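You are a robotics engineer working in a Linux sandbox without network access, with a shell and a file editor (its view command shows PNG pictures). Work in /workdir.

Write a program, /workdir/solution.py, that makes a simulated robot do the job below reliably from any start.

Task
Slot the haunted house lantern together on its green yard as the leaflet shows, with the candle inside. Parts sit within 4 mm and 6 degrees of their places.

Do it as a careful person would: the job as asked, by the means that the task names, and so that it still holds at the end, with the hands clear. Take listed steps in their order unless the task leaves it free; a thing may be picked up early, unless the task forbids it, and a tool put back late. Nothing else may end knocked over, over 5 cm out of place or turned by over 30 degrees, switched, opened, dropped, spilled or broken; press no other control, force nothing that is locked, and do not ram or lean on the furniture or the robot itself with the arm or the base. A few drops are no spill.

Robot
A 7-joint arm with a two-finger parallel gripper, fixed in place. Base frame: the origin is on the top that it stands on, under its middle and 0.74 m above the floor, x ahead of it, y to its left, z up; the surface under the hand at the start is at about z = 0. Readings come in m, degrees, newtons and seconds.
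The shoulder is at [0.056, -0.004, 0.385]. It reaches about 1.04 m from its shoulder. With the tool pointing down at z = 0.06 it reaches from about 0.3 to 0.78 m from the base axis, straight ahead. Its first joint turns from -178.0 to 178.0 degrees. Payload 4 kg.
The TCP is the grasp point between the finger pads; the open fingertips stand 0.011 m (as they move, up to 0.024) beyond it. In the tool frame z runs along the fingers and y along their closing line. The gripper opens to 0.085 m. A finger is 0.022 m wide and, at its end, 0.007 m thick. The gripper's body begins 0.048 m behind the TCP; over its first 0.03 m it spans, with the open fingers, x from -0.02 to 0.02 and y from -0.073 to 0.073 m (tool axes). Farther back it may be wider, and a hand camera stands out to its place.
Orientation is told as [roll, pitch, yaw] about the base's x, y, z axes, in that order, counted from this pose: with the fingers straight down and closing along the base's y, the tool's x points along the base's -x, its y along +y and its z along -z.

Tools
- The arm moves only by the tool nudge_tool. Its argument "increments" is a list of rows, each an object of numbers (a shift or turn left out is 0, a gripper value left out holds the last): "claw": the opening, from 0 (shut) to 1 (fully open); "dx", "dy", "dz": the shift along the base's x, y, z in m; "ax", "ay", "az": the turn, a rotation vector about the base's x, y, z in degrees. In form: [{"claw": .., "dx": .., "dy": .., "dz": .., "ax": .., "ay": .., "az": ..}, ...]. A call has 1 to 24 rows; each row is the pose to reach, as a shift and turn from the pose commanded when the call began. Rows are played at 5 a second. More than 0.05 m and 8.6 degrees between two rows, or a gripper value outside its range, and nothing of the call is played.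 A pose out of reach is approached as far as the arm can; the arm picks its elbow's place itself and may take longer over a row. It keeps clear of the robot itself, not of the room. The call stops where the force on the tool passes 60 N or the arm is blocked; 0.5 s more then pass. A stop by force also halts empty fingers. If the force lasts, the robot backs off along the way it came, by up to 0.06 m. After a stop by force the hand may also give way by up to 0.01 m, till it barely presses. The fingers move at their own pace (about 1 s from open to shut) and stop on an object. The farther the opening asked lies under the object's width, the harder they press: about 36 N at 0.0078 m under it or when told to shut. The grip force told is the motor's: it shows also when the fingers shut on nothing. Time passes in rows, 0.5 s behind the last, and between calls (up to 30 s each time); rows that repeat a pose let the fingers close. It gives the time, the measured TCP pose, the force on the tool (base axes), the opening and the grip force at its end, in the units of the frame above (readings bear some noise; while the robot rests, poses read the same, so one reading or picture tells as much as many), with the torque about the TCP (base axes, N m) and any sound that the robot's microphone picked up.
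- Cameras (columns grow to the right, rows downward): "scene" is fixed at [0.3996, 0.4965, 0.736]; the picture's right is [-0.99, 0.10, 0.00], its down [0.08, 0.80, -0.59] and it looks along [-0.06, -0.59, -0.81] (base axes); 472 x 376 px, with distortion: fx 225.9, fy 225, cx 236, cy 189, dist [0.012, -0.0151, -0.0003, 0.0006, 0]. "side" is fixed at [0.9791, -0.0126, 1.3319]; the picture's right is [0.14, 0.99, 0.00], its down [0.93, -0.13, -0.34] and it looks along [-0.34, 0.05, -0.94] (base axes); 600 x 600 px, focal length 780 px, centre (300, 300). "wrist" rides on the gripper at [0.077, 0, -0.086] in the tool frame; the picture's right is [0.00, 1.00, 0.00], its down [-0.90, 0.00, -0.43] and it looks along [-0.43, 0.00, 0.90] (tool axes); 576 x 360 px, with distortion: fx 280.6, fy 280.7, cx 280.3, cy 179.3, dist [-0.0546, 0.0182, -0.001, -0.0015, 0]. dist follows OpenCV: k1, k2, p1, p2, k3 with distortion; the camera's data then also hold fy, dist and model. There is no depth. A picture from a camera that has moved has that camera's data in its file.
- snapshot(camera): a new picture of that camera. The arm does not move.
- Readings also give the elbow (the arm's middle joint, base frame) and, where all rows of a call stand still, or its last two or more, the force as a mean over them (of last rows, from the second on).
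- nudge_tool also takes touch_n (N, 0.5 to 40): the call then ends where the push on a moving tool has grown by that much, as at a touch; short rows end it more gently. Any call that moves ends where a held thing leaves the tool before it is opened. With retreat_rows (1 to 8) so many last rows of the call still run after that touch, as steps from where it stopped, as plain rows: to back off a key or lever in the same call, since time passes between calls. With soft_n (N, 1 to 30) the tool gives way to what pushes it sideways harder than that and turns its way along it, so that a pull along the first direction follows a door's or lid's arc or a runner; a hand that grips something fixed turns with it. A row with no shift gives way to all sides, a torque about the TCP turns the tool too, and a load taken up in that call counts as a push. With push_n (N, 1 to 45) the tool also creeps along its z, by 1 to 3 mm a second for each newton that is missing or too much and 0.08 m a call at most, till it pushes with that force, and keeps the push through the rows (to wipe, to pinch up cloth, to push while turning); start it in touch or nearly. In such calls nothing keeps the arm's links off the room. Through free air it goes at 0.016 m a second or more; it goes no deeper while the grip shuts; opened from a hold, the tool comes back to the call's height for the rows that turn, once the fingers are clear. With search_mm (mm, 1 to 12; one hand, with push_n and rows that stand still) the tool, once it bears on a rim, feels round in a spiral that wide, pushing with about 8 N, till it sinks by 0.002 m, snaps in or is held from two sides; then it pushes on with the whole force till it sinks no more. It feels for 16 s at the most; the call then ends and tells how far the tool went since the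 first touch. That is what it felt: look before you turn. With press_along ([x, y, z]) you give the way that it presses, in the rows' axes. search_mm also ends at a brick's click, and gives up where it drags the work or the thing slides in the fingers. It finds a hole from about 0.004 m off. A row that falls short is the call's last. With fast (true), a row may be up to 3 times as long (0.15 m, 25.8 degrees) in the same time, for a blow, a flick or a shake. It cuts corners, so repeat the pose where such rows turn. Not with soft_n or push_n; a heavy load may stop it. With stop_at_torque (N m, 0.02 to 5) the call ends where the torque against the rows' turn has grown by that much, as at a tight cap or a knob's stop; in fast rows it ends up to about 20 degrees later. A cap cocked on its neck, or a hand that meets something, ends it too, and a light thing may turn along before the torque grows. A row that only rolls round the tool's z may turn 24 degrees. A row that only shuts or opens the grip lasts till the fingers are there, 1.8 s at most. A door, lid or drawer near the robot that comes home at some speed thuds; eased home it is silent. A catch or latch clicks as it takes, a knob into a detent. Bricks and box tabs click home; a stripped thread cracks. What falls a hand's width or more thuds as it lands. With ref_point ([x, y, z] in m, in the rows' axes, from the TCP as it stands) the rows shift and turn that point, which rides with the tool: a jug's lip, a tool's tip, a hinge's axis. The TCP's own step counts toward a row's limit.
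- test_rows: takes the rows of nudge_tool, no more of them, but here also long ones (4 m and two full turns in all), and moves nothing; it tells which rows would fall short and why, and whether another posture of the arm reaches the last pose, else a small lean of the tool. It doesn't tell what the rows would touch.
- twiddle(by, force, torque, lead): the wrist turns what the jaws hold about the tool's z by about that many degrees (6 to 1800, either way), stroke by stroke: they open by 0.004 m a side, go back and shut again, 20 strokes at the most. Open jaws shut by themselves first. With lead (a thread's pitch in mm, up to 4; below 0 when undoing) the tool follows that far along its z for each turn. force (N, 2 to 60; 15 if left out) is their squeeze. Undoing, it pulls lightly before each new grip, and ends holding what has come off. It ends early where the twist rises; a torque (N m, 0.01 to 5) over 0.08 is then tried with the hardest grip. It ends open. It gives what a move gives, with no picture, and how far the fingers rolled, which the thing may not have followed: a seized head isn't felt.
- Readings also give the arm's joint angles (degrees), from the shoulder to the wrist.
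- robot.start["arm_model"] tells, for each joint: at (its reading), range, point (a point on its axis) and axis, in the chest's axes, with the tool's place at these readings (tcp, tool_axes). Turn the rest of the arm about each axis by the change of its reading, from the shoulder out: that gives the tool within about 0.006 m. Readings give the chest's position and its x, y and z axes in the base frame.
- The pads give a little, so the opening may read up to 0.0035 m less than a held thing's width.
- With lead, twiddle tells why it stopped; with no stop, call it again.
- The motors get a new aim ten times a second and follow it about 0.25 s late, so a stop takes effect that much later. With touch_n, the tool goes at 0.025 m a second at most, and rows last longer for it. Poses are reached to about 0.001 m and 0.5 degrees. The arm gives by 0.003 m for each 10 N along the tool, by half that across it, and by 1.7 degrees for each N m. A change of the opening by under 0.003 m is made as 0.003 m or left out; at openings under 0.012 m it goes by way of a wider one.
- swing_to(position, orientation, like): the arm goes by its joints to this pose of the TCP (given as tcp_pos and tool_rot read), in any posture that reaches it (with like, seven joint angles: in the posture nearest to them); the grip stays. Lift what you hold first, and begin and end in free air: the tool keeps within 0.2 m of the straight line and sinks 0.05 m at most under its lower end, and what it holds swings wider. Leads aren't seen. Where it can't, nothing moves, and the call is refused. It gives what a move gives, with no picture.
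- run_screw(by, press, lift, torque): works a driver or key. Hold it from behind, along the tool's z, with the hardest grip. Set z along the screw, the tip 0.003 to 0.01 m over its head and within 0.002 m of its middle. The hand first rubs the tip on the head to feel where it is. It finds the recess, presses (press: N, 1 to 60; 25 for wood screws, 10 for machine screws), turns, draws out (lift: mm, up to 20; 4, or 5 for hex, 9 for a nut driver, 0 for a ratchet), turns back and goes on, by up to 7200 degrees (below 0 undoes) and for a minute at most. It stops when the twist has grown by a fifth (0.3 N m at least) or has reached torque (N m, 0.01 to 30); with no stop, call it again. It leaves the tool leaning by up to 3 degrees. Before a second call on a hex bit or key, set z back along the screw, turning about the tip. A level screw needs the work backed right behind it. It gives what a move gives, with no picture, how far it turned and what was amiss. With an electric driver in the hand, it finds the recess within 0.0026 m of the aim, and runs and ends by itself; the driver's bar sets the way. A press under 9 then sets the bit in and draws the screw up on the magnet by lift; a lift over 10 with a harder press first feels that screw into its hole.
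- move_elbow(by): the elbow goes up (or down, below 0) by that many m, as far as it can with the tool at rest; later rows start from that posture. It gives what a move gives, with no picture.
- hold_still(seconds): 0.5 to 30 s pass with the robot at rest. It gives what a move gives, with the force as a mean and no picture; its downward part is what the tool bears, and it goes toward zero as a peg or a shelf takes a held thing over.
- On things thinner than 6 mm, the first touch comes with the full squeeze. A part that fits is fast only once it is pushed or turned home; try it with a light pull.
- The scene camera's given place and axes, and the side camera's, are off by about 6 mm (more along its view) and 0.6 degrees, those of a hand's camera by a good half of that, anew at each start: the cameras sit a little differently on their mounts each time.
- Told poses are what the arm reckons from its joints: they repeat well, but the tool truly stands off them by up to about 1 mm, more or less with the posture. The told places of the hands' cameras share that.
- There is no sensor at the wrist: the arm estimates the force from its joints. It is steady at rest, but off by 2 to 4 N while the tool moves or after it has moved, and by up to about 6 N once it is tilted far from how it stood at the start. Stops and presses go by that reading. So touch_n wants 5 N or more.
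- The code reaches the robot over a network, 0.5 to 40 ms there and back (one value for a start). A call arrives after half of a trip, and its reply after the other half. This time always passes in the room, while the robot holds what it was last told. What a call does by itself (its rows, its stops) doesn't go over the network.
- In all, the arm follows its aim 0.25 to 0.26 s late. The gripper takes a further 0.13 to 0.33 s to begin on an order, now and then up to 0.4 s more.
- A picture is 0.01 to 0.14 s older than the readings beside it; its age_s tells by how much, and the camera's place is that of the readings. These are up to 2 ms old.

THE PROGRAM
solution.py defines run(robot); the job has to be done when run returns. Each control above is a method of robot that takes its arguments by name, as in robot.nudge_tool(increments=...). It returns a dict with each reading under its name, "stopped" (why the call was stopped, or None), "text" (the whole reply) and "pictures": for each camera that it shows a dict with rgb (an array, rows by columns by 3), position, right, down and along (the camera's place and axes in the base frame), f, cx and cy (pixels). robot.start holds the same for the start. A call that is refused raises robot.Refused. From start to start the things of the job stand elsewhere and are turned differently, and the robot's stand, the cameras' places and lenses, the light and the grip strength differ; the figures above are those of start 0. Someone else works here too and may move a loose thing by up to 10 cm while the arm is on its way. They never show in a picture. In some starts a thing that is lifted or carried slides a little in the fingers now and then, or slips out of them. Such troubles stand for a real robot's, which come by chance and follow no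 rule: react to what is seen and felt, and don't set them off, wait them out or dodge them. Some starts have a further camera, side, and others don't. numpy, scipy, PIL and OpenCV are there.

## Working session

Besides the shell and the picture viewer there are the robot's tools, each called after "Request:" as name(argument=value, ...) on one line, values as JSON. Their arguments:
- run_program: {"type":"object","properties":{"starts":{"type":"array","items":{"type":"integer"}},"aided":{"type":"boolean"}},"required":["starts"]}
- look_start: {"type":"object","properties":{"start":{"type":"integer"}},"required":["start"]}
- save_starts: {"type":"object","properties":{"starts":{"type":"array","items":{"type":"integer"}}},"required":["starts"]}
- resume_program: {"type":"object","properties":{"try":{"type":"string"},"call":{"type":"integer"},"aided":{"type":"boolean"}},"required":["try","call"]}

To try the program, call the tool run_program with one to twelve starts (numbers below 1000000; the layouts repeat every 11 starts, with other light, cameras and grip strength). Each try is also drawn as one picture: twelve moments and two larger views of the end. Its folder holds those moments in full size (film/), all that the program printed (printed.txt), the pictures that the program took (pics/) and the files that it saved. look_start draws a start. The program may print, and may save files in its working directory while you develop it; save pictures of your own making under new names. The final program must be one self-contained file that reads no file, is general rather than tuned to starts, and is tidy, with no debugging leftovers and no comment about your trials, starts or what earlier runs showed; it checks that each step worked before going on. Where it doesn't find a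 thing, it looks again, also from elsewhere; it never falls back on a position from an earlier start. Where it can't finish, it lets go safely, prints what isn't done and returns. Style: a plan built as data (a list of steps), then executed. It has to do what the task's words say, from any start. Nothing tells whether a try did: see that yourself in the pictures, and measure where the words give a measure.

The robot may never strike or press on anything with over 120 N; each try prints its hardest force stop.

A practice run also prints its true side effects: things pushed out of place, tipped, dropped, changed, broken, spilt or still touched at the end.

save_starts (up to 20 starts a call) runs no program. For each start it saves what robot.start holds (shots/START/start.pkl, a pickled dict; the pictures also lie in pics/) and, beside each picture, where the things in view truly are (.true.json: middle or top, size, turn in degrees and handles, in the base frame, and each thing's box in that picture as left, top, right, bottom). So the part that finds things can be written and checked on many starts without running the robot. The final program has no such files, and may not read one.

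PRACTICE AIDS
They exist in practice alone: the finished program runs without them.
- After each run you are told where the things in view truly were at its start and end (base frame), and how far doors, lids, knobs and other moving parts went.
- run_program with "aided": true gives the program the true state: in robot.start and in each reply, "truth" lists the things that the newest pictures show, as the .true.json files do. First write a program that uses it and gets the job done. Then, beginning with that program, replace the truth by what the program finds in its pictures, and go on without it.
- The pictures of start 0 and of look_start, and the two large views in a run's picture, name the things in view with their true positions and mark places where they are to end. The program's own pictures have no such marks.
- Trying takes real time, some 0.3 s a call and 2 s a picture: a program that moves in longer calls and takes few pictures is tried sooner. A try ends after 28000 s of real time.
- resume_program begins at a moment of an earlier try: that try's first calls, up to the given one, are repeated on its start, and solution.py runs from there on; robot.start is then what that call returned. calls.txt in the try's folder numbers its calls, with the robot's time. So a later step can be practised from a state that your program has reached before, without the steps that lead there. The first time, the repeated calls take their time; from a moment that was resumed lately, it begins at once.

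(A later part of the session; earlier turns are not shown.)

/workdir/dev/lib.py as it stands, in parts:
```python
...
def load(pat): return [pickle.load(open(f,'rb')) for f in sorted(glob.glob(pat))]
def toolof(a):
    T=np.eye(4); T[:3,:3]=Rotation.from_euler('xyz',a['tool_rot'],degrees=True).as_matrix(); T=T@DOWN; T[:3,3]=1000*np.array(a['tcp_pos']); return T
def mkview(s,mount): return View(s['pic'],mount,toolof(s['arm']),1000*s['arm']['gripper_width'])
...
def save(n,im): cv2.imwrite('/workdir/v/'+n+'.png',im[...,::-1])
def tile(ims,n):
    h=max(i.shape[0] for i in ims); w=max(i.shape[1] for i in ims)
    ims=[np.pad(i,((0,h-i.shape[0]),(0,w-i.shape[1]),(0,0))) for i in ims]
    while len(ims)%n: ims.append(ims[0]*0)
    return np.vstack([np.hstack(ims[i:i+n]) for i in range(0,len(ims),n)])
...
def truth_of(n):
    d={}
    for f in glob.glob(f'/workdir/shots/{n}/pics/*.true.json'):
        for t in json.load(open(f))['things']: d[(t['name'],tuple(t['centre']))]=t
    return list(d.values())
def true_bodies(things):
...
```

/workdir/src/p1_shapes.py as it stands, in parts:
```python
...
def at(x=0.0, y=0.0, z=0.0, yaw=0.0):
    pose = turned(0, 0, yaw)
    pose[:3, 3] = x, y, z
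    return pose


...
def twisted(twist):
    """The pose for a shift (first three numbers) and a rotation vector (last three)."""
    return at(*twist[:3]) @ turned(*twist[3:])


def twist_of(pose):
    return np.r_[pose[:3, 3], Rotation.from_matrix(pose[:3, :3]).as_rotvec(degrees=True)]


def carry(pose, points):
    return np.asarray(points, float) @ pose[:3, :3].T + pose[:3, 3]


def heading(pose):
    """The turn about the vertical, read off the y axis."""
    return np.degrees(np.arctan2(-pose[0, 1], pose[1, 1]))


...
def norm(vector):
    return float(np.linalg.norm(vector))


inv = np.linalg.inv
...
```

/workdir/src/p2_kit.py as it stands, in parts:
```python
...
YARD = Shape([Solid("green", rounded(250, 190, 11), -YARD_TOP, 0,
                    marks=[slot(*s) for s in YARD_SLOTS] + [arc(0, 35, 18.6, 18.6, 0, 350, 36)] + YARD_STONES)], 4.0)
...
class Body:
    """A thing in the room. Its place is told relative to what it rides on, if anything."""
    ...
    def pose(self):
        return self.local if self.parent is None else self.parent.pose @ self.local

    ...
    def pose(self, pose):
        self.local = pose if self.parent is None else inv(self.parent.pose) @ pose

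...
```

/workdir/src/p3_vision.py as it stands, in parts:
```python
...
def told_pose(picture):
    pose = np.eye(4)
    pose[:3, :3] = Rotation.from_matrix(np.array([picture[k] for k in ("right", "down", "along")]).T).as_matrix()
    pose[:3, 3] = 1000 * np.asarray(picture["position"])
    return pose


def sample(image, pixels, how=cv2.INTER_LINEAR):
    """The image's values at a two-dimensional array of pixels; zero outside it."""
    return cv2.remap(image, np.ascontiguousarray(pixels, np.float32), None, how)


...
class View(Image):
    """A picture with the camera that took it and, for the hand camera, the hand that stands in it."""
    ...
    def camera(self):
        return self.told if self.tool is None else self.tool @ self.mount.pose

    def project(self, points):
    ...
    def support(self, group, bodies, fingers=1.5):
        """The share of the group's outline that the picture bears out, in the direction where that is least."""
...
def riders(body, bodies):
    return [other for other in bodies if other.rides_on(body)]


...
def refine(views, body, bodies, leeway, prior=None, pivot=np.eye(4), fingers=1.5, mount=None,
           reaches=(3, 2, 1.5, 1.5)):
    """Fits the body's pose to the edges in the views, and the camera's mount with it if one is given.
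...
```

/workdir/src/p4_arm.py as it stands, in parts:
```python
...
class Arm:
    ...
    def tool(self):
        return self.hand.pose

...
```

```bash
cd /workdir; awk '/^== fence -70/,/^== fence 70/' runs/007_start3/printed.txt | cut -c1-200 | head -42; awk '/^== narrow wall -45/,/^== narrow wall 45/' runs/007_start4/printed.txt | cut -c1-200 | head -30;  awk '/^== candle/,/^== round/' runs/007_start0/printed.txt | cut -c1-200 | head -30
```

```text
== fence -70,-78 hold [  0.    -0.    32.95   0.    -0.   180.  ] turn 0 cpu=0.1
  [203] nudge 20  t=390 p=[ 401.6 -186.4  115.1] r=[0.0, -4.1, 151.5] F=[-1.1, -0.4, 0.7] w=34.0 q=[-45  43 -24 113  30  34 -27]  
  [204] nudge 15  t=394 p=[ 381.1 -240.8  112.6] r=[0.0, 0.2, -134.9] F=[0.0, 0.2, -0.3] w=34.0 q=[-64  48 -40 114  52  37  34]  
  [205] snapshot wrist
recognise parts board True [ 274.9 -213.5   20.2   44.1] back=0.73 TRUE-est [ 1.1 -0.4 -0.2] yaw -0.1 tilt 0 cpu=0.3
  [206] nudge 14 {'touch_n': 9} t=398 p=[ 380.5 -243.7   53. ] r=[0.0, 0.2, -135.9] F=[-0.2, -1.1, 1.4] w=34.0 q=[-60  54 -32 114  61  30  26]  
  [207] snapshot wrist
recognise parts board True [ 273.5 -214.8   20.2   44.3] back=0.67 TRUE-est [ 3.1 -0.5 -0.2] yaw -0.3 tilt 0 cpu=0.2
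  [208] nudge 2  t=399 p=[ 379.3 -244.5   53.1] r=[0.1, 0.2, -135.9] F=[0.1, -1.1, 0.9] w=34.0 q=[-60  54 -32 115  61  30  26]  
  [209] nudge 1  t=400 p=[ 379.4 -244.5   53. ] r=[0.1, 0.2, -135.9] F=[0.1, -1.1, 1.0] w=6.0 q=[-60  54 -32 115  61  30  26]  
  [210] nudge 5  t=402 p=[ 379.5 -245.    76.6] r=[0.1, 0.2, -135.9] F=[1.0, -1.5, -1.1] w=6.0 q=[-62  52 -36 115  57  33  30]  
  [211] nudge 9  t=404 p=[ 490.1 -136.1   88.6] r=[0.1, 0.1, -130.2] F=[-0.4, -0.6, 0.9] w=6.0 q=[-43  54 -39 105  52  41  22]  
  [212] snapshot wrist
recognise yard True [475.5 -32.9  22.3  49.7] back=0.72 TRUE-est [ 0.3 -0.4 -0.3] yaw 0.3 tilt 0 cpu=0.3
held fence shift [ 1.83 -0.02  3.58  0.15 -0.96 -0.09] back=0.32 TRUE-est [ 1.7 -0.  -4.4] yaw 0.3 tilt 0
  [213] nudge 5 {'touch_n': 9} t=406 p=[ 489.1 -136.9   73. ] r=[0.2, -0.8, -130.3] F=[0.8, -0.6, 1.7] w=6.0 q=[-41  56 -37 105  54  39  21]  
  [214] snapshot wrist
recognise yard True [475.7 -32.8  22.3  49.5] back=0.68 TRUE-est [ 0.  -0.3 -0.3] yaw 0.5 tilt 0 cpu=0.3
held fence shift [ 2.02  0.01  4.46  0.19 -0.69 -0.11] back=0.32 TRUE-est [ 1.6 -0.1 -4.6] yaw 0.4 tilt 1
  [215] nudge 2  t=408 p=[ 489.3 -137.2   71.2] r=[0.2, -0.8, -130.3] F=[0.5, -0.4, 1.5] w=6.0 q=[-41  56 -37 105  54  39  21]  
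  [216] nudge 10 {'touch_n': 12} t=410 p=[ 488.  -138.1   55.1] r=[0.2, -0.5, -130.2] F=[0.4, -1.3, 1.3] w=6.0 q=[-40  57 -35 105  56  37  20] STOP stopped in row 9: the force on the tool changed by a
  [217] nudge 2  t=411 p=[ 488.3 -137.8   62.2] r=[0.3, -0.7, -130.3] F=[0.0, -2.5, -2.0] w=6.0 q=[-40  57 -36 105  55  38  20]  
  [218] snapshot wrist
recognise yard True [475.8 -32.8  22.3  49.6] back=0.71 TRUE-est [-0.  -0.3 -0.3] yaw 0.4 tilt 0 cpu=0.3
held fence shift [ 2.24  0.01  4.39  0.21 -1.79 -0.11] back=0.38 TRUE-est [ 1.4 -0.  -4.8] yaw 0.4 tilt 0
  [219] nudge 2  t=413 p=[ 489.9 -136.    71.1] r=[0.1, -1.3, -130.3] F=[0.1, 0.1, -0.5] w=6.0 q=[-40  56 -37 104  54  40  21]  
  [220] nudge 10 {'touch_n': 12} t=415 p=[ 489.4 -137.6   55.1] r=[0.0, -1.3, -130.2] F=[-0.4, -0.7, 2.5] w=6.0 q=[-39  58 -35 104  55  38  20] STOP stopped in row 9: the force on the tool changed by 
  [221] nudge 2  t=416 p=[ 489.5 -137.1   62.5] r=[0.1, -1.4, -130.3] F=[0.1, -1.0, -1.2] w=6.0 q=[-40  57 -35 104  54  38  20]  
  [222] snapshot wrist
recognise yard True [476.4 -32.3  22.4  49.8] back=0.72 TRUE-est [ 0.   0.5 -0.4] yaw 0.2 tilt 0 cpu=0.3
held fence shift [ 2.2   0.02  4.8   0.24 -1.82 -0.09] back=0.48 TRUE-est [ 1.  -0.4 -4.4] yaw 0.4 tilt 0
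  [223] nudge 2  t=417 p=[ 492.1 -134.3   70.6] r=[0.3, -1.8, -130.2] F=[-0.1, -0.9, 0.0] w=6.0 q=[-39  56 -36 104  53  40  20]  
  [224] nudge 10 {'touch_n': 12} t=418 p=[ 491.9 -134.8   69.8] r=[0.3, -1.9, -130.3] F=[-0.3, -0.7, -0.1] w=6.0 q=[-39  56 -36 104  53  40  21] STOP stopped in row 4: the force on the tool changed by
  [225] nudge 2  t=419 p=[ 491.9 -135.2   77.3] r=[0.3, -1.9, -130.3] F=[-0.3, -1.1, 0.6] w=6.0 q=[-39  55 -36 104  52  40  21]  
  [226] snapshot wrist
recognise yard True [476.2 -32.2  22.4  50. ] back=0.73 TRUE-est [ 0.   0.3 -0.4] yaw -0.0 tilt 0 cpu=0.3
held fence shift [ 2.07  0.02  4.99  0.26 -2.12 -0.07] back=0.60 TRUE-est [ 1.1  0.1 -5.4] yaw 0.4 tilt 0
  [227] nudge 2  t=421 p=[ 489.6 -137.2   70.9] r=[0.3, -1.8, -130.3] F=[0.8, -1.1, 1.7] w=6.0 q=[-39  56 -36 104  53  39  21]  
  [228] nudge 10 {'touch_n': 12} t=423 p=[ 489.7 -137.6   54.8] r=[0.2, -1.9, -129.8] F=[0.6, -0.5, 3.1] w=6.0 q=[-38  57 -34 104  54  38  20] STOP stopped in row 9: the force on the tool changed by a
  [229] nudge 2  t=424 p=[ 489.9 -137.6   62.2] r=[0.2, -1.7, -129.8] F=[1.6, 1.4, -0.7] w=6.0 q=[-39  56 -35 104  54  38  21]  
  [230] snapshot wrist
recognise yard True [476.6 -32.   22.4  50. ] back=0.74 TRUE-est [ 0.3 -0.3 -0.4] yaw 0.0 tilt 0 cpu=0.3
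== narrow wall -45,35 hold [ -1.69   0.    79.65   0.   -20.     0.  ] turn 0 cpu=0.2
  [62] nudge 20  t=123 p=[298.2  96.1 151.8] r=[-0.2, -16.4, 150.1] F=[-0.1, 0.2, -0.9] w=34.1 q=[-20  38 -41 129  22  34 -66]  
  [63] nudge 11  t=125 p=[300.8 -16.3 152. ] r=[0.1, -20.0, 92.5] F=[0.4, 0.2, 0.4] w=34.1 q=[-53  36 -36 137   5  21 -71]  
  [64] snapshot wrist
recognise parts board True [393.5  49.   20.   92.5] back=0.68 TRUE-est [-2.  -0.4  0. ] yaw -1.5 tilt 0 cpu=0.5
  [65] nudge 13 {'touch_n': 9} t=129 p=[299.7 -16.8  97.8] r=[0.1, -20.0, 92.6] F=[-1.1, -0.5, 0.3] w=34.1 q=[-47  45 -27 139   9  10 -71]  
  [66] snapshot wrist
recognise parts board True [393.1  49.6  20.   92.4] back=0.51 TRUE-est [-2.6 -0.8 -0. ] yaw -1.4 tilt 0 cpu=4.8
  [67] nudge 2  t=135 p=[298.9 -16.3  97.7] r=[0.1, -20.0, 92.6] F=[-0.2, -0.6, 0.1] w=34.1 q=[-47  45 -27 139   9   9 -71]  
  [68] nudge 1  t=136 p=[298.9 -16.3  97.7] r=[0.0, -19.9, 92.1] F=[-0.4, -0.2, 0.7] w=6.0 q=[-47  45 -27 139   8   9 -71]  
  [69] nudge 5  t=138 p=[298.9 -16.4 121.1] r=[0.1, -20.0, 92.1] F=[2.2, -1.0, -1.6] w=6.0 q=[-50  41 -32 139  10  14 -74]  
  [70] nudge 18  t=142 p=[330.1 272.3 216. ] r=[-0.1, -19.9, 177.5] F=[-1.6, 0.0, 0.4] w=6.0 q=[  4  46 -51  99  21  63 -64]  
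  [71] snapshot wrist
recognise yard True [361.  316.3  21.6  88. ] back=0.87 TRUE-est [-3.2 -1.1  0.4] yaw -2.0 tilt 0 cpu=0.4
held narrow wall shift [-0.18 -1.7  -0.35 -0.78  0.25 -0.19] back=0.86 TRUE-est [-0.3  1.6  1.1] yaw 0.7 tilt 0
  [72] nudge 20 {'touch_n': 9} t=147 p=[329.7 271.7 125.8] r=[0.6, -20.3, 178.0] F=[-1.5, 1.9, 1.4] w=6.0 q=[  8  55 -45 102  28  53 -66]  
  [73] nudge 2 {'touch_n': 9} t=148 p=[329.8 271.5 121.9] r=[0.6, -20.3, 178.0] F=[-1.3, 0.8, 0.5] w=6.0 q=[  8  56 -45 102  28  53 -66]  
  [74] snapshot wrist
recognise yard True [360.6 315.3  21.6  87.9] back=0.69 TRUE-est [-2.3 -1.5  0.4] yaw -1.9 tilt 0 cpu=0.4
held narrow wall shift [-0.29 -1.83 -0.02 -0.7   0.02 -0.52] back=0.83 TRUE-est [ 0.4  1.5 -0.2] yaw 0.3 tilt 1
  [75] nudge 2  t=150 p=[325.6 270.6 118.8] r=[0.4, -19.8, 178.1] F=[-1.0, 1.3, 1.9] w=6.0 q=[  8  56 -44 103  28  51 -66]  
  [76] nudge 10 {'touch_n': 12} t=152 p=[325.6 271.6 112.4] r=[0.5, -19.7, 178.0] F=[-0.7, -0.6, 3.3] w=6.0 q=[  9  56 -44 103  29  50 -66] STOP stopped in row 6: the force on the tool changed by as m
  [77] nudge 2  t=153 p=[325.2 270.1 119.2] r=[0.5, -19.7, 178.2] F=[-1.7, 0.6, 0.4] w=6.0 q=[  9  55 -44 103  28  51 -66]  
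  [78] snapshot wrist
recognise yard True [360.5 315.3  21.6  88. ] back=0.70 TRUE-est [-2.3 -1.6  0.4] yaw -2.0 tilt 0 cpu=0.3
held narrow wall shift [-0.31 -1.71  0.01 -0.6   0.04 -0.66] back=0.83 TRUE-est [0.2 2.1 0.5] yaw 0.3 tilt 1
  [79] nudge 2  t=154 p=[325.  270.2 118.8] r=[0.7, -20.2, 178.6] F=[-2.1, 0.6, 1.3] w=6.0 q=[  9  56 -44 103  28  52 -66]  
  [80] nudge 10 {'touch_n': 12} t=156 p=[324.8 270.3 114.4] r=[0.7, -20.1, 178.6] F=[-0.6, -0.2, 3.1] w=6.0 q=[  9  56 -44 103  28  51 -65] STOP stopped in row 5: the force on the tool changed by as m
  [81] nudge 2  t=156 p=[325.  269.6 121.4] r=[0.6, -20.2, 178.6] F=[-1.0, -0.5, 0.4] w=6.0 q=[  9  55 -44 103  28  52 -65]  
  [82] snapshot wrist
== candle 0,35 hold [  0.    -0.    24.61   0.    -0.   150.  ] turn 0 cpu=4.6
  [30] nudge 18  t=69 p=[701.8 158.9 128.4] r=[0.0, 0.0, -165.0] F=[-1.2, -0.1, 0.1] w=64.5 q=[ -2  72 -48  50  48  74 -20]  
  [31] snapshot wrist
recognise fittings board True [688.5 251.   20.   44.7] back=0.73 TRUE-est [ 0.4 -0.4 -0. ] yaw 0.3 tilt 0 cpu=0.4
recognise candle True [701.3 159.   32.   50.8] back=0.72 TRUE-est [ 0.5 -0.5 -0. ] yaw -5.8 tilt 0 cpu=0.1
  [32] nudge 17 {'touch_n': 9} t=74 p=[701.7 159.1  56.5] r=[0.0, 0.0, -159.3] F=[-1.7, -0.8, -0.1] w=64.5 q=[ -1  77 -46  51  50  67 -16]  
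  [33] snapshot wrist
recognise fittings board False [688.5 251.   20.   44.7] back=0.34 TRUE-est [ 0.4 -0.4 -0. ] yaw 0.3 tilt 0 cpu=4.4
fetch raises the board is not where it was
TROUBLE Step(number=2, kind='candle', onto='yard', x=0, y=35, z=0, yaw=0, needs=()) the board is not where it was
  [34] nudge 1  t=80 p=[701.8 159.1  56.7] r=[0.0, 0.1, -159.3] F=[-1.6, -0.7, -0.1] w=40.5 q=[ -1  77 -46  51  50  67 -16]  
  [35] nudge 3  t=81 p=[701.7 159.2 117.1] r=[0.0, 0.1, -159.3] F=[-1.2, -1.0, -0.7] w=40.5 q=[ -2  72 -49  51  49  72 -15]  
  [36] nudge 7  t=83 p=[672.  149.7 255.4] r=[-0.1, 10.0, -159.2] F=[-1.0, -0.7, -0.5] w=40.5 q=[-11  54 -54  69  46  66 -21]  
  [37] snapshot wrist
  [38] nudge 1  t=84 p=[672.  149.8 255.4] r=[-0.1, 10.0, -159.2] F=[-1.1, -0.7, -0.4] w=34.5 q=[-11  54 -54  69  46  66 -21]  
== round-window wall 0,71 hold [  1.69  -0.    79.65  31.26  -0.   177.27] turn 0 cpu=0.4
```

```bash
cd /workdir; cat runs/007_start4/pics/010_wrist.json; ls runs/007_start4/pics | tr '\n' ' ' | cut -c1-700; head -22 runs/007_start4/printed.txt | cut -c1-200
cd dev; cat >> lib.py <<'E'
import re
def picture(run,n,cam='wrist'):
    d=json.load(open(f'/workdir/runs/{run}/pics/{n:03d}_{cam}.json')); d=d.get('camera',d) if isinstance(d.get('camera'),dict) else d
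    d['rgb']=cv2.imread(f'/workdir/runs/{run}/pics/{n:03d}_{cam}.png')[...,::-1].copy(); return d
def parse(run):
    """call number -> last arm reading before it"""
    out={}; last=None
    for l in open(f'/workdir/runs/{run}/printed.txt'):
        m=re.match(r'\s+\[(\d+)\] (\w+)',l)
        if not m: continue
        g=re.search(r'p=\[(.*?)\] r=\[(.*?)\].* w=([\d.]+)',l)
        if g: last=dict(tcp_pos=np.array(g[1].split(),float)/1000,tool_rot=[float(x) for x in g[2].split(',')],gripper_width=float(g[3])/1000)
        if m[2]=='snapshot' and 'wrist' in l: out[int(m[1])]=last
    return out
E
cat > t6.py <<'E'
from lib import *
run='007_start4'; A=parse(run)
for n in list(A)[:30]:
    print(n,twist_of(inv(toolof(A[n]))@told_pose(picture(run,n))))
E
python3 t6.py
```

```text
{"position": [0.3602, 0.2855, 0.4012], "right": [-0.9435, 0.3313, -0.0007], "down": [0.3192, 0.9097, 0.2659], "along": [0.0888, 0.2507, -0.964], "f": 280.6, "cx": 280.3, "cy": 179.3, "fy": 280.7, "dist": [-0.0546, 0.0182, -0.001, -0.0015, 0], "model": "radial", "age_s": 0.027}000_scene.json 000_scene.png 000_side.json 000_side.png 000_wrist.json 000_wrist.png 004_scene.json 004_scene.png 005_side.json 005_side.png 007_wrist.json 007_wrist.png 010_wrist.json 010_wrist.png 012_wrist.json 012_wrist.png 015_wrist.json 015_wrist.png 018_wrist.json 018_wrist.png 020_wrist.json 020_wrist.png 022_scene.json 022_scene.png 023_side.json 023_side.png 025_wrist.json 025_wrist.png 028_wrist.json 028_wrist.png 029_scene.json 029_scene.png 030_side.json 030_side.png 032_wrist.json 032_wrist.png 035_wrist.json 035_wrist.png 039_wrist.json 039_wrist.png 041_wrist.json 041_wrist.png 048_wrist.json 048_wrist.png 050_wrist.json 050_wrist.png 059_wrist.json 059_wrist.png 061_wrist.js
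  [1] nudge 2  t=1 p=[482.8 250.3 330.5] r=[0.2, -0.2, -0.2] F=[0.2, 0.0, -0.1] w=85.2 q=[ 13  31 -28  83  15  70 137]  
  [2] swing 0  t=16 p=[482.6 249.9 330.4] r=[0.2, 0.0, 70.6] F=[-2.4, 2.5, 0.7] w=85.2 q=[  32   28    2   83   -1   69 -139]  
  [3] snapshot scene
  [4] snapshot side
  [5] nudge 5  t=18 p=[422.6 269.3 383.2] r=[-0.5, 9.9, 70.4] F=[-1.1, 0.7, 0.3] w=85.2 q=[  42   27    3   77    4   85 -149]  
  [6] snapshot wrist
  [7] nudge 7  t=21 p=[381.3 342.2 305. ] r=[0.0, 10.2, 70.6] F=[-1.1, -0.5, 0.3] w=85.2 q=[  49   33    0   80    4   76 -160]  
  [8] snapshot wrist
recognise yard True [364.4 315.   11.6  86.1] back=1.00 TRUE-est [-2.2  2.2 10.4] yaw -0.1 tilt 0 cpu=0.3
  [9] nudge 6  t=23 p=[371.3 354.  214.7] r=[0.0, 10.1, 80.9] F=[-0.7, 0.4, 1.8] w=85.2 q=[  51   40   -1   88    6   62 -154]  
  [10] snapshot wrist
  [11] nudge 19  t=28 p=[402.3 309.6 176.6] r=[0.0, -20.0, 170.9] F=[-1.7, 1.1, 0.2] w=85.2 q=[ 13  52 -37  86  14  63 -58]  
  [12] snapshot wrist
  [13] nudge 20  t=33 p=[345.1 209.3 189. ] r=[0.1, 29.9, -99.1] F=[-0.9, 0.6, -0.6] w=85.2 q=[-27  40 -56 138  70   6  -5]  
  [14] snapshot wrist
  [15] nudge 19  t=38 p=[387.6 308.3 152.1] r=[-0.2, -0.2, -9.1] F=[-0.5, -0.2, 0.6] w=85.2 q=[  4  65 -73 103  68  69  71]  
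  [16] snapshot wrist
calibrate True mount [ 83.24  -1.96 -91.82 -20.76 -19.74  86.78] yard [362.22 313.76  21.5    0.    -0.    87.62] TRUE-est [-0.8  0.2  0.5] yaw -1.6 tilt 0
  [17] snapshot scene
  [18] snapshot side
  [19] nudge 15  t=42 p=[380.2 106.2 373.4] r=[0.0, 9.9, -9.1] F=[0.3, 1.6, 0.8] w=85.2 q=[ -34   52 -102   98   41   96  101]  
  [20] snapshot wristTraceback (most recent call last):
  File "/workdir/dev/t6.py", line 4, in <module>
    print(n,twist_of(inv(toolof(A[n]))@told_pose(picture(run,n))))
                                                 ~~~~~~~^^^^^^^
  File "/workdir/dev/lib.py", line 41, in picture
    d=json.load(open(f'/workdir/runs/{run}/pics/{n:03d}_{cam}.json')); d=d.get('camera',d) if isinstance(d.get('camera'),dict) else d
                ~~~~^^^^^^^^^^^^^^^^^^^^^^^^^^^^^^^^^^^^^^^^^^^^^^^^
FileNotFoundError: [Errno 2] No such file or directory: '/workdir/runs/007_start4/pics/006_wrist.json'
```

```bash
cd /workdir/dev; cat >> lib.py <<'E'
def wrist_pics(run):
    """list of (call number, picture, reading)"""
    A=parse(run); ns=sorted(int(os.path.basename(f)[:3]) for f in glob.glob(f'/workdir/runs/{run}/pics/*_wrist.png'))[1:]
    return [(c,picture(run,n),A[c]) for c,n in zip(sorted(A),ns)]
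E
cat > t6.py <<'E'
from lib import *
run='007_start4'; P=wrist_pics(run)
print(twist_of(inv(toolof(P[0][2]))@told_pose(P[0][1])))
M=[inv(toolof(a))@told_pose(p) for c,p,a in P]
D=np.array([twist_of(inv(M[0])@m) for m in M]); print(D.mean(0),D.std(0),np.abs(D-D.mean(0)).max(0))
told=M[0]@twisted(D.mean(0))
for run,yp in (('007_start4',(362,313,86)),('007_start2',(410,330,90)),('007_start3',(476,-33,50)),('007_start0',(488,67,46)),('006_start1',(523,14,45))):
    P=wrist_pics(run); M=[inv(toolof(a))@told_pose(p) for c,p,a in P]; told=M[0]@twisted(np.mean([twist_of(inv(M[0])@m) for m in M],0))
    mount=Body('m',None,told); yard=Body('yard',YARD,at(yp[0],yp[1],22,yp[2]))
    V=[View(p,mount,told_pose(p)@inv(told),1000*a['gripper_width']) for c,p,a in P[:6]]
    print(run,twist_of(told))
    for use in ((2,3,4,5),(0,1,2,3,4,5)):
      mount.pose=told; yard.pose=at(yp[0],yp[1],22,yp[2])
      for it in range(3):
        refine([V[i] for i in use],yard,[yard],(20,20,.3,.005,.005,10),at(*yard.pose[:2,3],22,heading(yard.pose)),mount=mount,reaches=(10,6,4,2.5,1.5) if it==0 else (1.5,)*4)
      print(' ',use,twist_of(inv(told)@mount.pose),twist_of(yard.pose))
    y=yard.pose
    for v in V:
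        refine([v],yard,[yard],(20,20,20,3,3,10),reaches=(2,1.5,1.5)); print('      ',twist_of(inv(y)@yard.pose),v.camera[:3,3].round()); yard.pose=y
E
python3 t6.py
```

```text
[ 76.27   1.1  -83.75 -20.08 -20.    88.23]
[-1.58  0.52  0.14  0.12 -0.03  0.04] [0.92 0.51 0.33 0.07 0.04 0.04] [1.89 1.55 0.82 0.18 0.12 0.09]
007_start4 [ 75.73  -0.47 -83.84 -19.97 -19.93  88.29]
  (2, 3, 4, 5) [ -0.65  -3.14 -10.08  -0.43   0.74  -1.63] [361.04 314.13  21.42   0.    -0.    87.89]
  (0, 1, 2, 3, 4, 5) [ -0.18  -2.76 -10.08  -0.34   0.45  -0.58] [361.09 314.23  21.42   0.    -0.    86.8 ]
       [-0.03  0.23 -0.07  0.15 -0.01  0.02] [399. 208. 488.]
       [ 0.18 -0.41 -0.33  0.19 -0.23 -0.01] [359. 280. 410.]
       [-0.08 -0.11 -0.32  0.16 -0.2  -0.02] [360. 289. 320.]
       [-1.22  0.06 -0.34 -0.18 -0.34  0.01] [509. 292. 235.]
       [-0.11  0.46  0.66 -0.32 -0.13 -0.07] [348. 235. 310.]
       [-0.   -0.01 -0.01 -0.03 -0.35  0.06] [304. 321. 243.]
007_start2 [ 76.32   0.19 -85.85 -19.99 -19.98  88.4 ]
  (2, 3, 4, 5) [ 1.53  2.63 -8.13  0.09  0.23 -0.22] [410.   328.38  21.42   0.     0.    90.14]
  (0, 1, 2, 3, 4, 5) [ 1.09  2.38 -8.14  0.04  0.29 -0.1 ] [410.01 328.36  21.41   0.     0.    90.03]
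       [-0.39  1.75  6.69 -1.73  0.29 -0.37] [ 93. 441. 487.]
       [-0.03 -0.16 -0.09  0.28 -0.04 -0.05] [423. 304. 409.]
       [ 0.19  0.08  0.05  0.24 -0.11 -0.04] [406. 309. 320.]
       [-0.09  0.01 -0.14  0.11 -0.01  0.04] [555. 296. 237.]
       [ 0.22  0.08 -0.03 -0.01  0.22 -0.01] [393. 249. 310.]
       [-0.11 -0.03 -0.01 -0.08 -0.02  0.03] [355. 338. 245.]
007_start3 [ 76.96  -0.33 -85.81 -19.99 -19.99  88.41]
  (2, 3, 4, 5) [-2.48 -1.02  2.19  0.29  0.28 -0.16] [475.32 -32.33  21.64  -0.     0.    49.72]
  (0, 1, 2, 3, 4, 5) [-2.6  -1.09  2.19  0.28  0.29 -0.05] [475.31 -32.34  21.64  -0.     0.    49.62]
       [-0.36 -0.57 -2.53  0.09 -1.01  0.09] [410. 197. 477.]
       [ 0.02 -0.06  0.04  0.12  0.04 -0.01] [514. -17. 399.]
       [ 0.11 -0.06  0.18  0.19  0.05 -0.  ] [458. -45. 321.]
       [-0.05  0.07 -0.13 -0.02  0.06  0.05] [ 564. -145.  238.]
       [ 0.07  0.04  0.07 -0.05  0.13  0.  ] [407. -80. 310.]
       [-0.03  0.01  0.03  0.02 -0.02 -0.02] [442.  12. 245.]
007_start0 [ 76.43   0.25 -85.73 -19.97 -19.98  88.39]
  (2, 3, 4, 5) [ 1.96  1.49  4.99 -0.16 -0.08  0.44] [487.82  66.01  21.55   0.    -0.    45.84]
  (0, 1, 2, 3, 4, 5) [ 1.46  1.89  4.83 -0.09  0.12  0.01] [487.83  65.97  21.76   0.    -0.    46.32]
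       [ 0.33 -0.09 -0.28  0.12  0.2   0.01] [451. -39. 474.]
       [-0.11 -0.06 -0.12  0.15 -0.03 -0.01] [468.  46. 396.]
       [-0.3   0.05  0.01  0.24 -0.01 -0.01] [471.  48. 321.]
       [ 0.24  0.06 -0.07 -0.03 -0.11 -0.05] [591. -39. 237.]
       [-0.13 -0.14  0.1   0.03  0.03 -0.01] [432.   6. 311.]
       [-0.06  0.01  0.12  0.09 -0.08  0.02] [445. 104. 244.]
006_start1 [ 74.81   0.1  -82.42 -19.97 -19.92  88.39]
  (2, 3, 4, 5) [ -4.11  -1.84 -12.22   0.01   0.3   -0.29] [523.76  14.09  21.51  -0.    -0.    45.35]
  (0, 1, 2, 3, 4, 5) [ -4.36  -0.78 -12.4    0.21   0.29  -0.  ] [523.78  14.06  21.81  -0.    -0.    45.07]
       [ 0.18 -0.28 -0.99  0.08 -0.12 -0.  ] [450.  45. 490.]
       [ 0.15 -0.06  0.03  0.35 -0.04  0.03] [501.  -8. 412.]
       [-0.23 -0.04  0.17  0.15  0.01 -0.02] [508.  -1. 321.]
       [-0.12  0.06 -0.19 -0.26  0.02  0.11] [625. -89. 237.]
       [-0.05  0.2   0.06 -0.24 -0.18 -0.04] [461. -41. 310.]
       [-0.11 -0.01  0.32  0.06 -0.37  0.01] [486.  55. 245.]
```

```bash
cd /workdir/dev; cat > t7.py <<'E'
from lib import *
for run,yp in (('007_start4',(362,313,86)),('007_start2',(410,330,90)),('007_start0',(488,67,46)),('006_start1',(523,14,45))):
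    P=wrist_pics(run); M=[inv(toolof(a))@told_pose(p) for c,p,a in P]; told=M[0]@twisted(np.mean([twist_of(inv(M[0])@m) for m in M],0))
    use=[i for i,(c,p,a) in enumerate(P) if norm(1000*a['tcp_pos'][:2]-yp[:2])<135 and i>0][:19]
    for conv in ('reading','told'):
        mount=Body('m',None,told); yard=Body('yard',YARD,at(yp[0],yp[1],22,yp[2]))
        V=[View(P[i][1],mount,told_pose(P[i][1])@inv(told) if conv=='told' else toolof(P[i][2]),1000*P[i][2]['gripper_width']) for i in use]
        refine(V[:5],yard,[yard],(20,20,.3,.005,.005,10),mount=mount,reaches=(10,6,4,2.5,1.5))
        refine(V,yard,[yard],(20,20,.3,.005,.005,10),mount=mount,reaches=(3,2,1.5,1.5))
        y=yard.pose; E=[]
        for v in V:
            refine([v],yard,[yard],(20,20,20,3,3,10),reaches=(3,2,1.5,1.5)); pv=at(*v.tool[:2,3],22); E.append(twist_of(inv(pv)@yard.pose@inv(y)@pv)); yard.pose=y
        E=np.array(E); print(run,conv,twist_of(mount.pose),twist_of(y),'rms',np.sqrt((E**2).mean(0)))
        if run=='007_start4':
            for i,e in zip(use,E): print('     ',P[i][0],e,twist_of(inv(told)@M[i]))
E
python3 t7.py
```

```text
007_start4 reading [ 83.82  -0.15 -91.05 -20.64 -20.12  88.03] [361.99 313.79  20.99   0.    -0.01  86.38] rms [0.23 0.24 0.34 0.15 0.11 0.04]
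      8 [ 0.18  0.16 -0.51  0.31  0.24 -0.03] [ 1.54 -0.7  -0.47 -0.17 -0.07  0.02]
      10 [ 0.6  -0.31 -0.18  0.32  0.13 -0.06] [ 1.78 -0.27 -0.15 -0.1   0.01  0.04]
      12 [-0.11 -0.58 -0.61  0.04  0.05  0.04] [ 1.    0.58  0.43 -0.01 -0.06 -0.04]
      14 [-0.39  0.33  0.77 -0.16 -0.18 -0.07] [-0.54  0.13 -0.18  0.08 -0.04  0.04]
      16 [ 0.04  0.45  0.08  0.37 -0.19  0.05] [ 0.1  -1.55 -0.55 -0.09  0.04  0.06]
      38 [-0.13 -0.07  0.27 -0.1  -0.01  0.03] [-0.45  0.46  0.19  0.02 -0.05 -0.01]
      40 [-0.07  0.11  0.2  -0.05  0.04  0.03] [-0.56  0.34  0.43  0.02 -0.04  0.04]
      54 [ 0.13  0.03 -0.09 -0.05  0.02 -0.02] [-0.72 -0.02 -0.33  0.09 -0.03  0.02]
      56 [-0.06  0.29  0.12 -0.05  0.08 -0.06] [-0.71 -0.04 -0.1   0.06  0.04  0.06]
      71 [-0.02  0.22 -0.61  0.08  0.01  0.03] [ 0.91  0.47  0.56 -0.07 -0.03  0.02]
      74 [-0.1  -0.06 -0.12  0.08  0.07 -0.08] [ 0.59  0.72  0.81  0.02  0.02 -0.05]
      78 [-0.14 -0.12 -0.18  0.03  0.    0.01] [ 0.7   0.51  0.38 -0.03 -0.09 -0.02]
      82 [-0.02 -0.01 -0.25  0.1  -0.03 -0.01] [ 0.53  0.83  0.75 -0.01 -0.03  0.01]
      86 [-0.32 -0.28 -0.15  0.04 -0.01 -0.  ] [ 0.57  0.6   0.49  0.01 -0.08 -0.04]
      90 [-0.42  0.06  0.01  0.04  0.03 -0.06] [ 0.87  0.34  0.45  0.03 -0.01 -0.09]
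      94 [-0.08  0.02 -0.22  0.04 -0.06 -0.07] [ 1.07  0.65  0.72 -0.06 -0.05 -0.09]
      98 [-0.06 -0.04 -0.12  0.09  0.02 -0.03] [ 0.73  0.67  0.7   0.   -0.   -0.02]
      102 [-0.13 -0.07 -0.28  0.06 -0.02 -0.03] [ 0.55  0.5   0.31 -0.03 -0.02 -0.03]
      109 [-0.26 -0.32 -0.37  0.02  0.27  0.02] [ 0.53  0.99  0.18 -0.02 -0.09 -0.02]
007_start4 told [ 83.73  -1.31 -90.78 -20.73 -20.    87.83] [360.79 314.12  20.74   0.01  -0.01  86.58] rms [0.26 0.34 0.29 0.2  0.15 0.05]
      8 [ 0.64  0.37 -0.12  0.47  0.24 -0.07] [ 1.54 -0.7  -0.47 -0.17 -0.07  0.02]
      10 [ 0.45 -0.26 -0.05  0.42  0.26 -0.08] [ 1.78 -0.27 -0.15 -0.1   0.01  0.04]
      12 [ 0.2  -0.96 -0.47  0.09  0.04  0.06] [ 1.    0.58  0.43 -0.01 -0.06 -0.04]
      14 [-0.4   0.55  0.87 -0.1  -0.34 -0.16] [-0.54  0.13 -0.18  0.08 -0.04  0.04]
      16 [-0.08  0.01 -0.03  0.5  -0.28  0.04] [ 0.1  -1.55 -0.55 -0.09  0.04  0.06]
      38 [-0.22 -0.06  0.21 -0.09 -0.07  0.03] [-0.45  0.46  0.19  0.02 -0.05 -0.01]
      40 [-0.23  0.16 -0.11 -0.07 -0.04  0.  ] [-0.56  0.34  0.43  0.02 -0.04  0.04]
      54 [-0.03  0.42 -0.01  0.04 -0.03 -0.02] [-0.72 -0.02 -0.33  0.09 -0.03  0.02]
      56 [ 0.02  0.44  0.04  0.02 -0.05 -0.05] [-0.71 -0.04 -0.1   0.06  0.04  0.06]
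      71 [-0.12 -0.12 -0.54  0.07  0.07  0.04] [ 0.91  0.47  0.56 -0.07 -0.03  0.02]
      74 [-0.22 -0.19 -0.21  0.09  0.03  0.01] [ 0.59  0.72  0.81  0.02  0.02 -0.05]
      78 [ 0.06 -0.03 -0.04  0.1   0.02 -0.  ] [ 0.7   0.51  0.38 -0.03 -0.09 -0.02]
      82 [-0.25  0.06 -0.17  0.11 -0.04  0.  ] [ 0.53  0.83  0.75 -0.01 -0.03  0.01]
      86 [-0.15 -0.08 -0.09  0.11 -0.03  0.01] [ 0.57  0.6   0.49  0.01 -0.08 -0.04]
      90 [ 0.01 -0.23 -0.12  0.09 -0.02  0.04] [ 0.87  0.34  0.45  0.03 -0.01 -0.09]
      94 [-0.31 -0.36 -0.17  0.12 -0.02  0.  ] [ 1.07  0.65  0.72 -0.06 -0.05 -0.09]
      98 [-0.1  -0.24 -0.16  0.09  0.    0.02] [ 0.73  0.67  0.7   0.   -0.   -0.02]
      102 [ 0.14 -0.03 -0.11  0.08 -0.    0.01] [ 0.55  0.5   0.31 -0.03 -0.02 -0.03]
      109 [-0.26 -0.2  -0.31 -0.02  0.27  0.02] [ 0.53  0.99  0.18 -0.02 -0.09 -0.02]
007_start2 reading [ 77.54   0.79 -94.74 -20.09 -19.64  88.38] [409.78 329.28  21.96  -0.     0.    89.9 ] rms [0.17 0.23 0.68 0.11 0.37 0.05]
007_start2 told [ 77.     1.08 -94.56 -20.09 -19.63  88.38] [410.12 328.23  21.77  -0.     0.    89.9 ] rms [0.13 0.19 0.58 0.11 0.37 0.04]
007_start0 reading [ 73.38   1.19 -82.18 -20.27 -19.99  88.48] [488.16  66.84  21.92   0.    -0.    46.18] rms [0.89 0.24 0.63 0.43 0.7  0.24]
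007_start0 told [ 73.04   1.48 -81.57 -20.25 -20.    88.51] [487.79  66.01  21.29   0.    -0.01  46.13] rms [0.85 0.31 0.64 0.44 0.71 0.24]
006_start1 reading [ 82.24  -3.93 -92.34 -20.14 -19.83  88.2 ] [523.64  14.7   21.43  -0.    -0.    45.17] rms [0.17 0.25 1.38 0.45 0.47 0.16]
006_start1 told [ 82.23  -3.79 -92.27 -20.17 -19.82  88.17] [523.77  14.14  21.3    0.    -0.01  45.18] rms [0.2  0.23 1.38 0.45 0.47 0.16]
```

```bash
cd /workdir/dev; cat > t8.py <<'E'
from lib import *
S=load('../runs/005_start1/snap_*.pkl'); m=twisted([82.24,-3.93,-92.5,-20.14,-19.83,88.2]); mount=Body('m',None,m)
_,y,bs=pickle.load(open('s1.pkl','rb'))
B=true_bodies(truth_of(1)); N={b.name:b for b in B if b.parent is None}
N['yard'].pose=y; N['parts board'].pose=bs[0]; N['fittings board'].pose=bs[1]
ims=[]
for i,name,k in ((5,'tree',0),(8,'bat',0),(9,'fence',1)):
    v=mkview(S[i],mount); p=[b for b in B if b.name==name][k]
    refine([v],p.parent,B,(2,2,.3,.1,.1,.5),reaches=(2,1.5,1.5))
    eye=carry(inv(p.pose),v.camera[:3,3]); print(name,eye,v.support(riders(p.parent,B),B))
    K=7; xs=np.arange(-45,45,1/K); zs=np.arange(120 if name=='tree' else 55,-5,-1/K)
    P=np.stack(np.broadcast_arrays(xs,3*np.sign(eye[1]),zs[:,None]),-1)
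    im=np.clip((np.maximum(sample(v.rgb,v.project(carry(p.pose,P)),cv2.INTER_CUBIC),0)/170)**0.55*255,0,255).astype(np.uint8)
    for yy,c in ((3*np.sign(eye[1]),(0,255,0)),(-3*np.sign(eye[1]),(255,0,0))):
      for loop in p.shape.solids[0].loops:
        Q=np.c_[loop[:,0],np.full(len(loop),yy),loop[:,1]]; t=(3*np.sign(eye[1])-eye[1])/(yy-eye[1]); Q=eye+(Q-eye)*t
        cv2.polylines(im,[np.round(np.c_[(Q[:,0]+45)*K,(zs[0]-Q[:,2])*K]).astype(np.int32)],True,c,1)
    ims.append(im)
save('s',tile([ims[0],np.vstack(ims[1:])],2))
E
python3 t8.py
```

```text
tree [ -4.11 169.17 167.65] 0.7044444228829522
bat [   2.06 -133.76  152.21] 0.6650236401180892
fence [   3.31 -154.32  127.39] 0.6479693313929743
```

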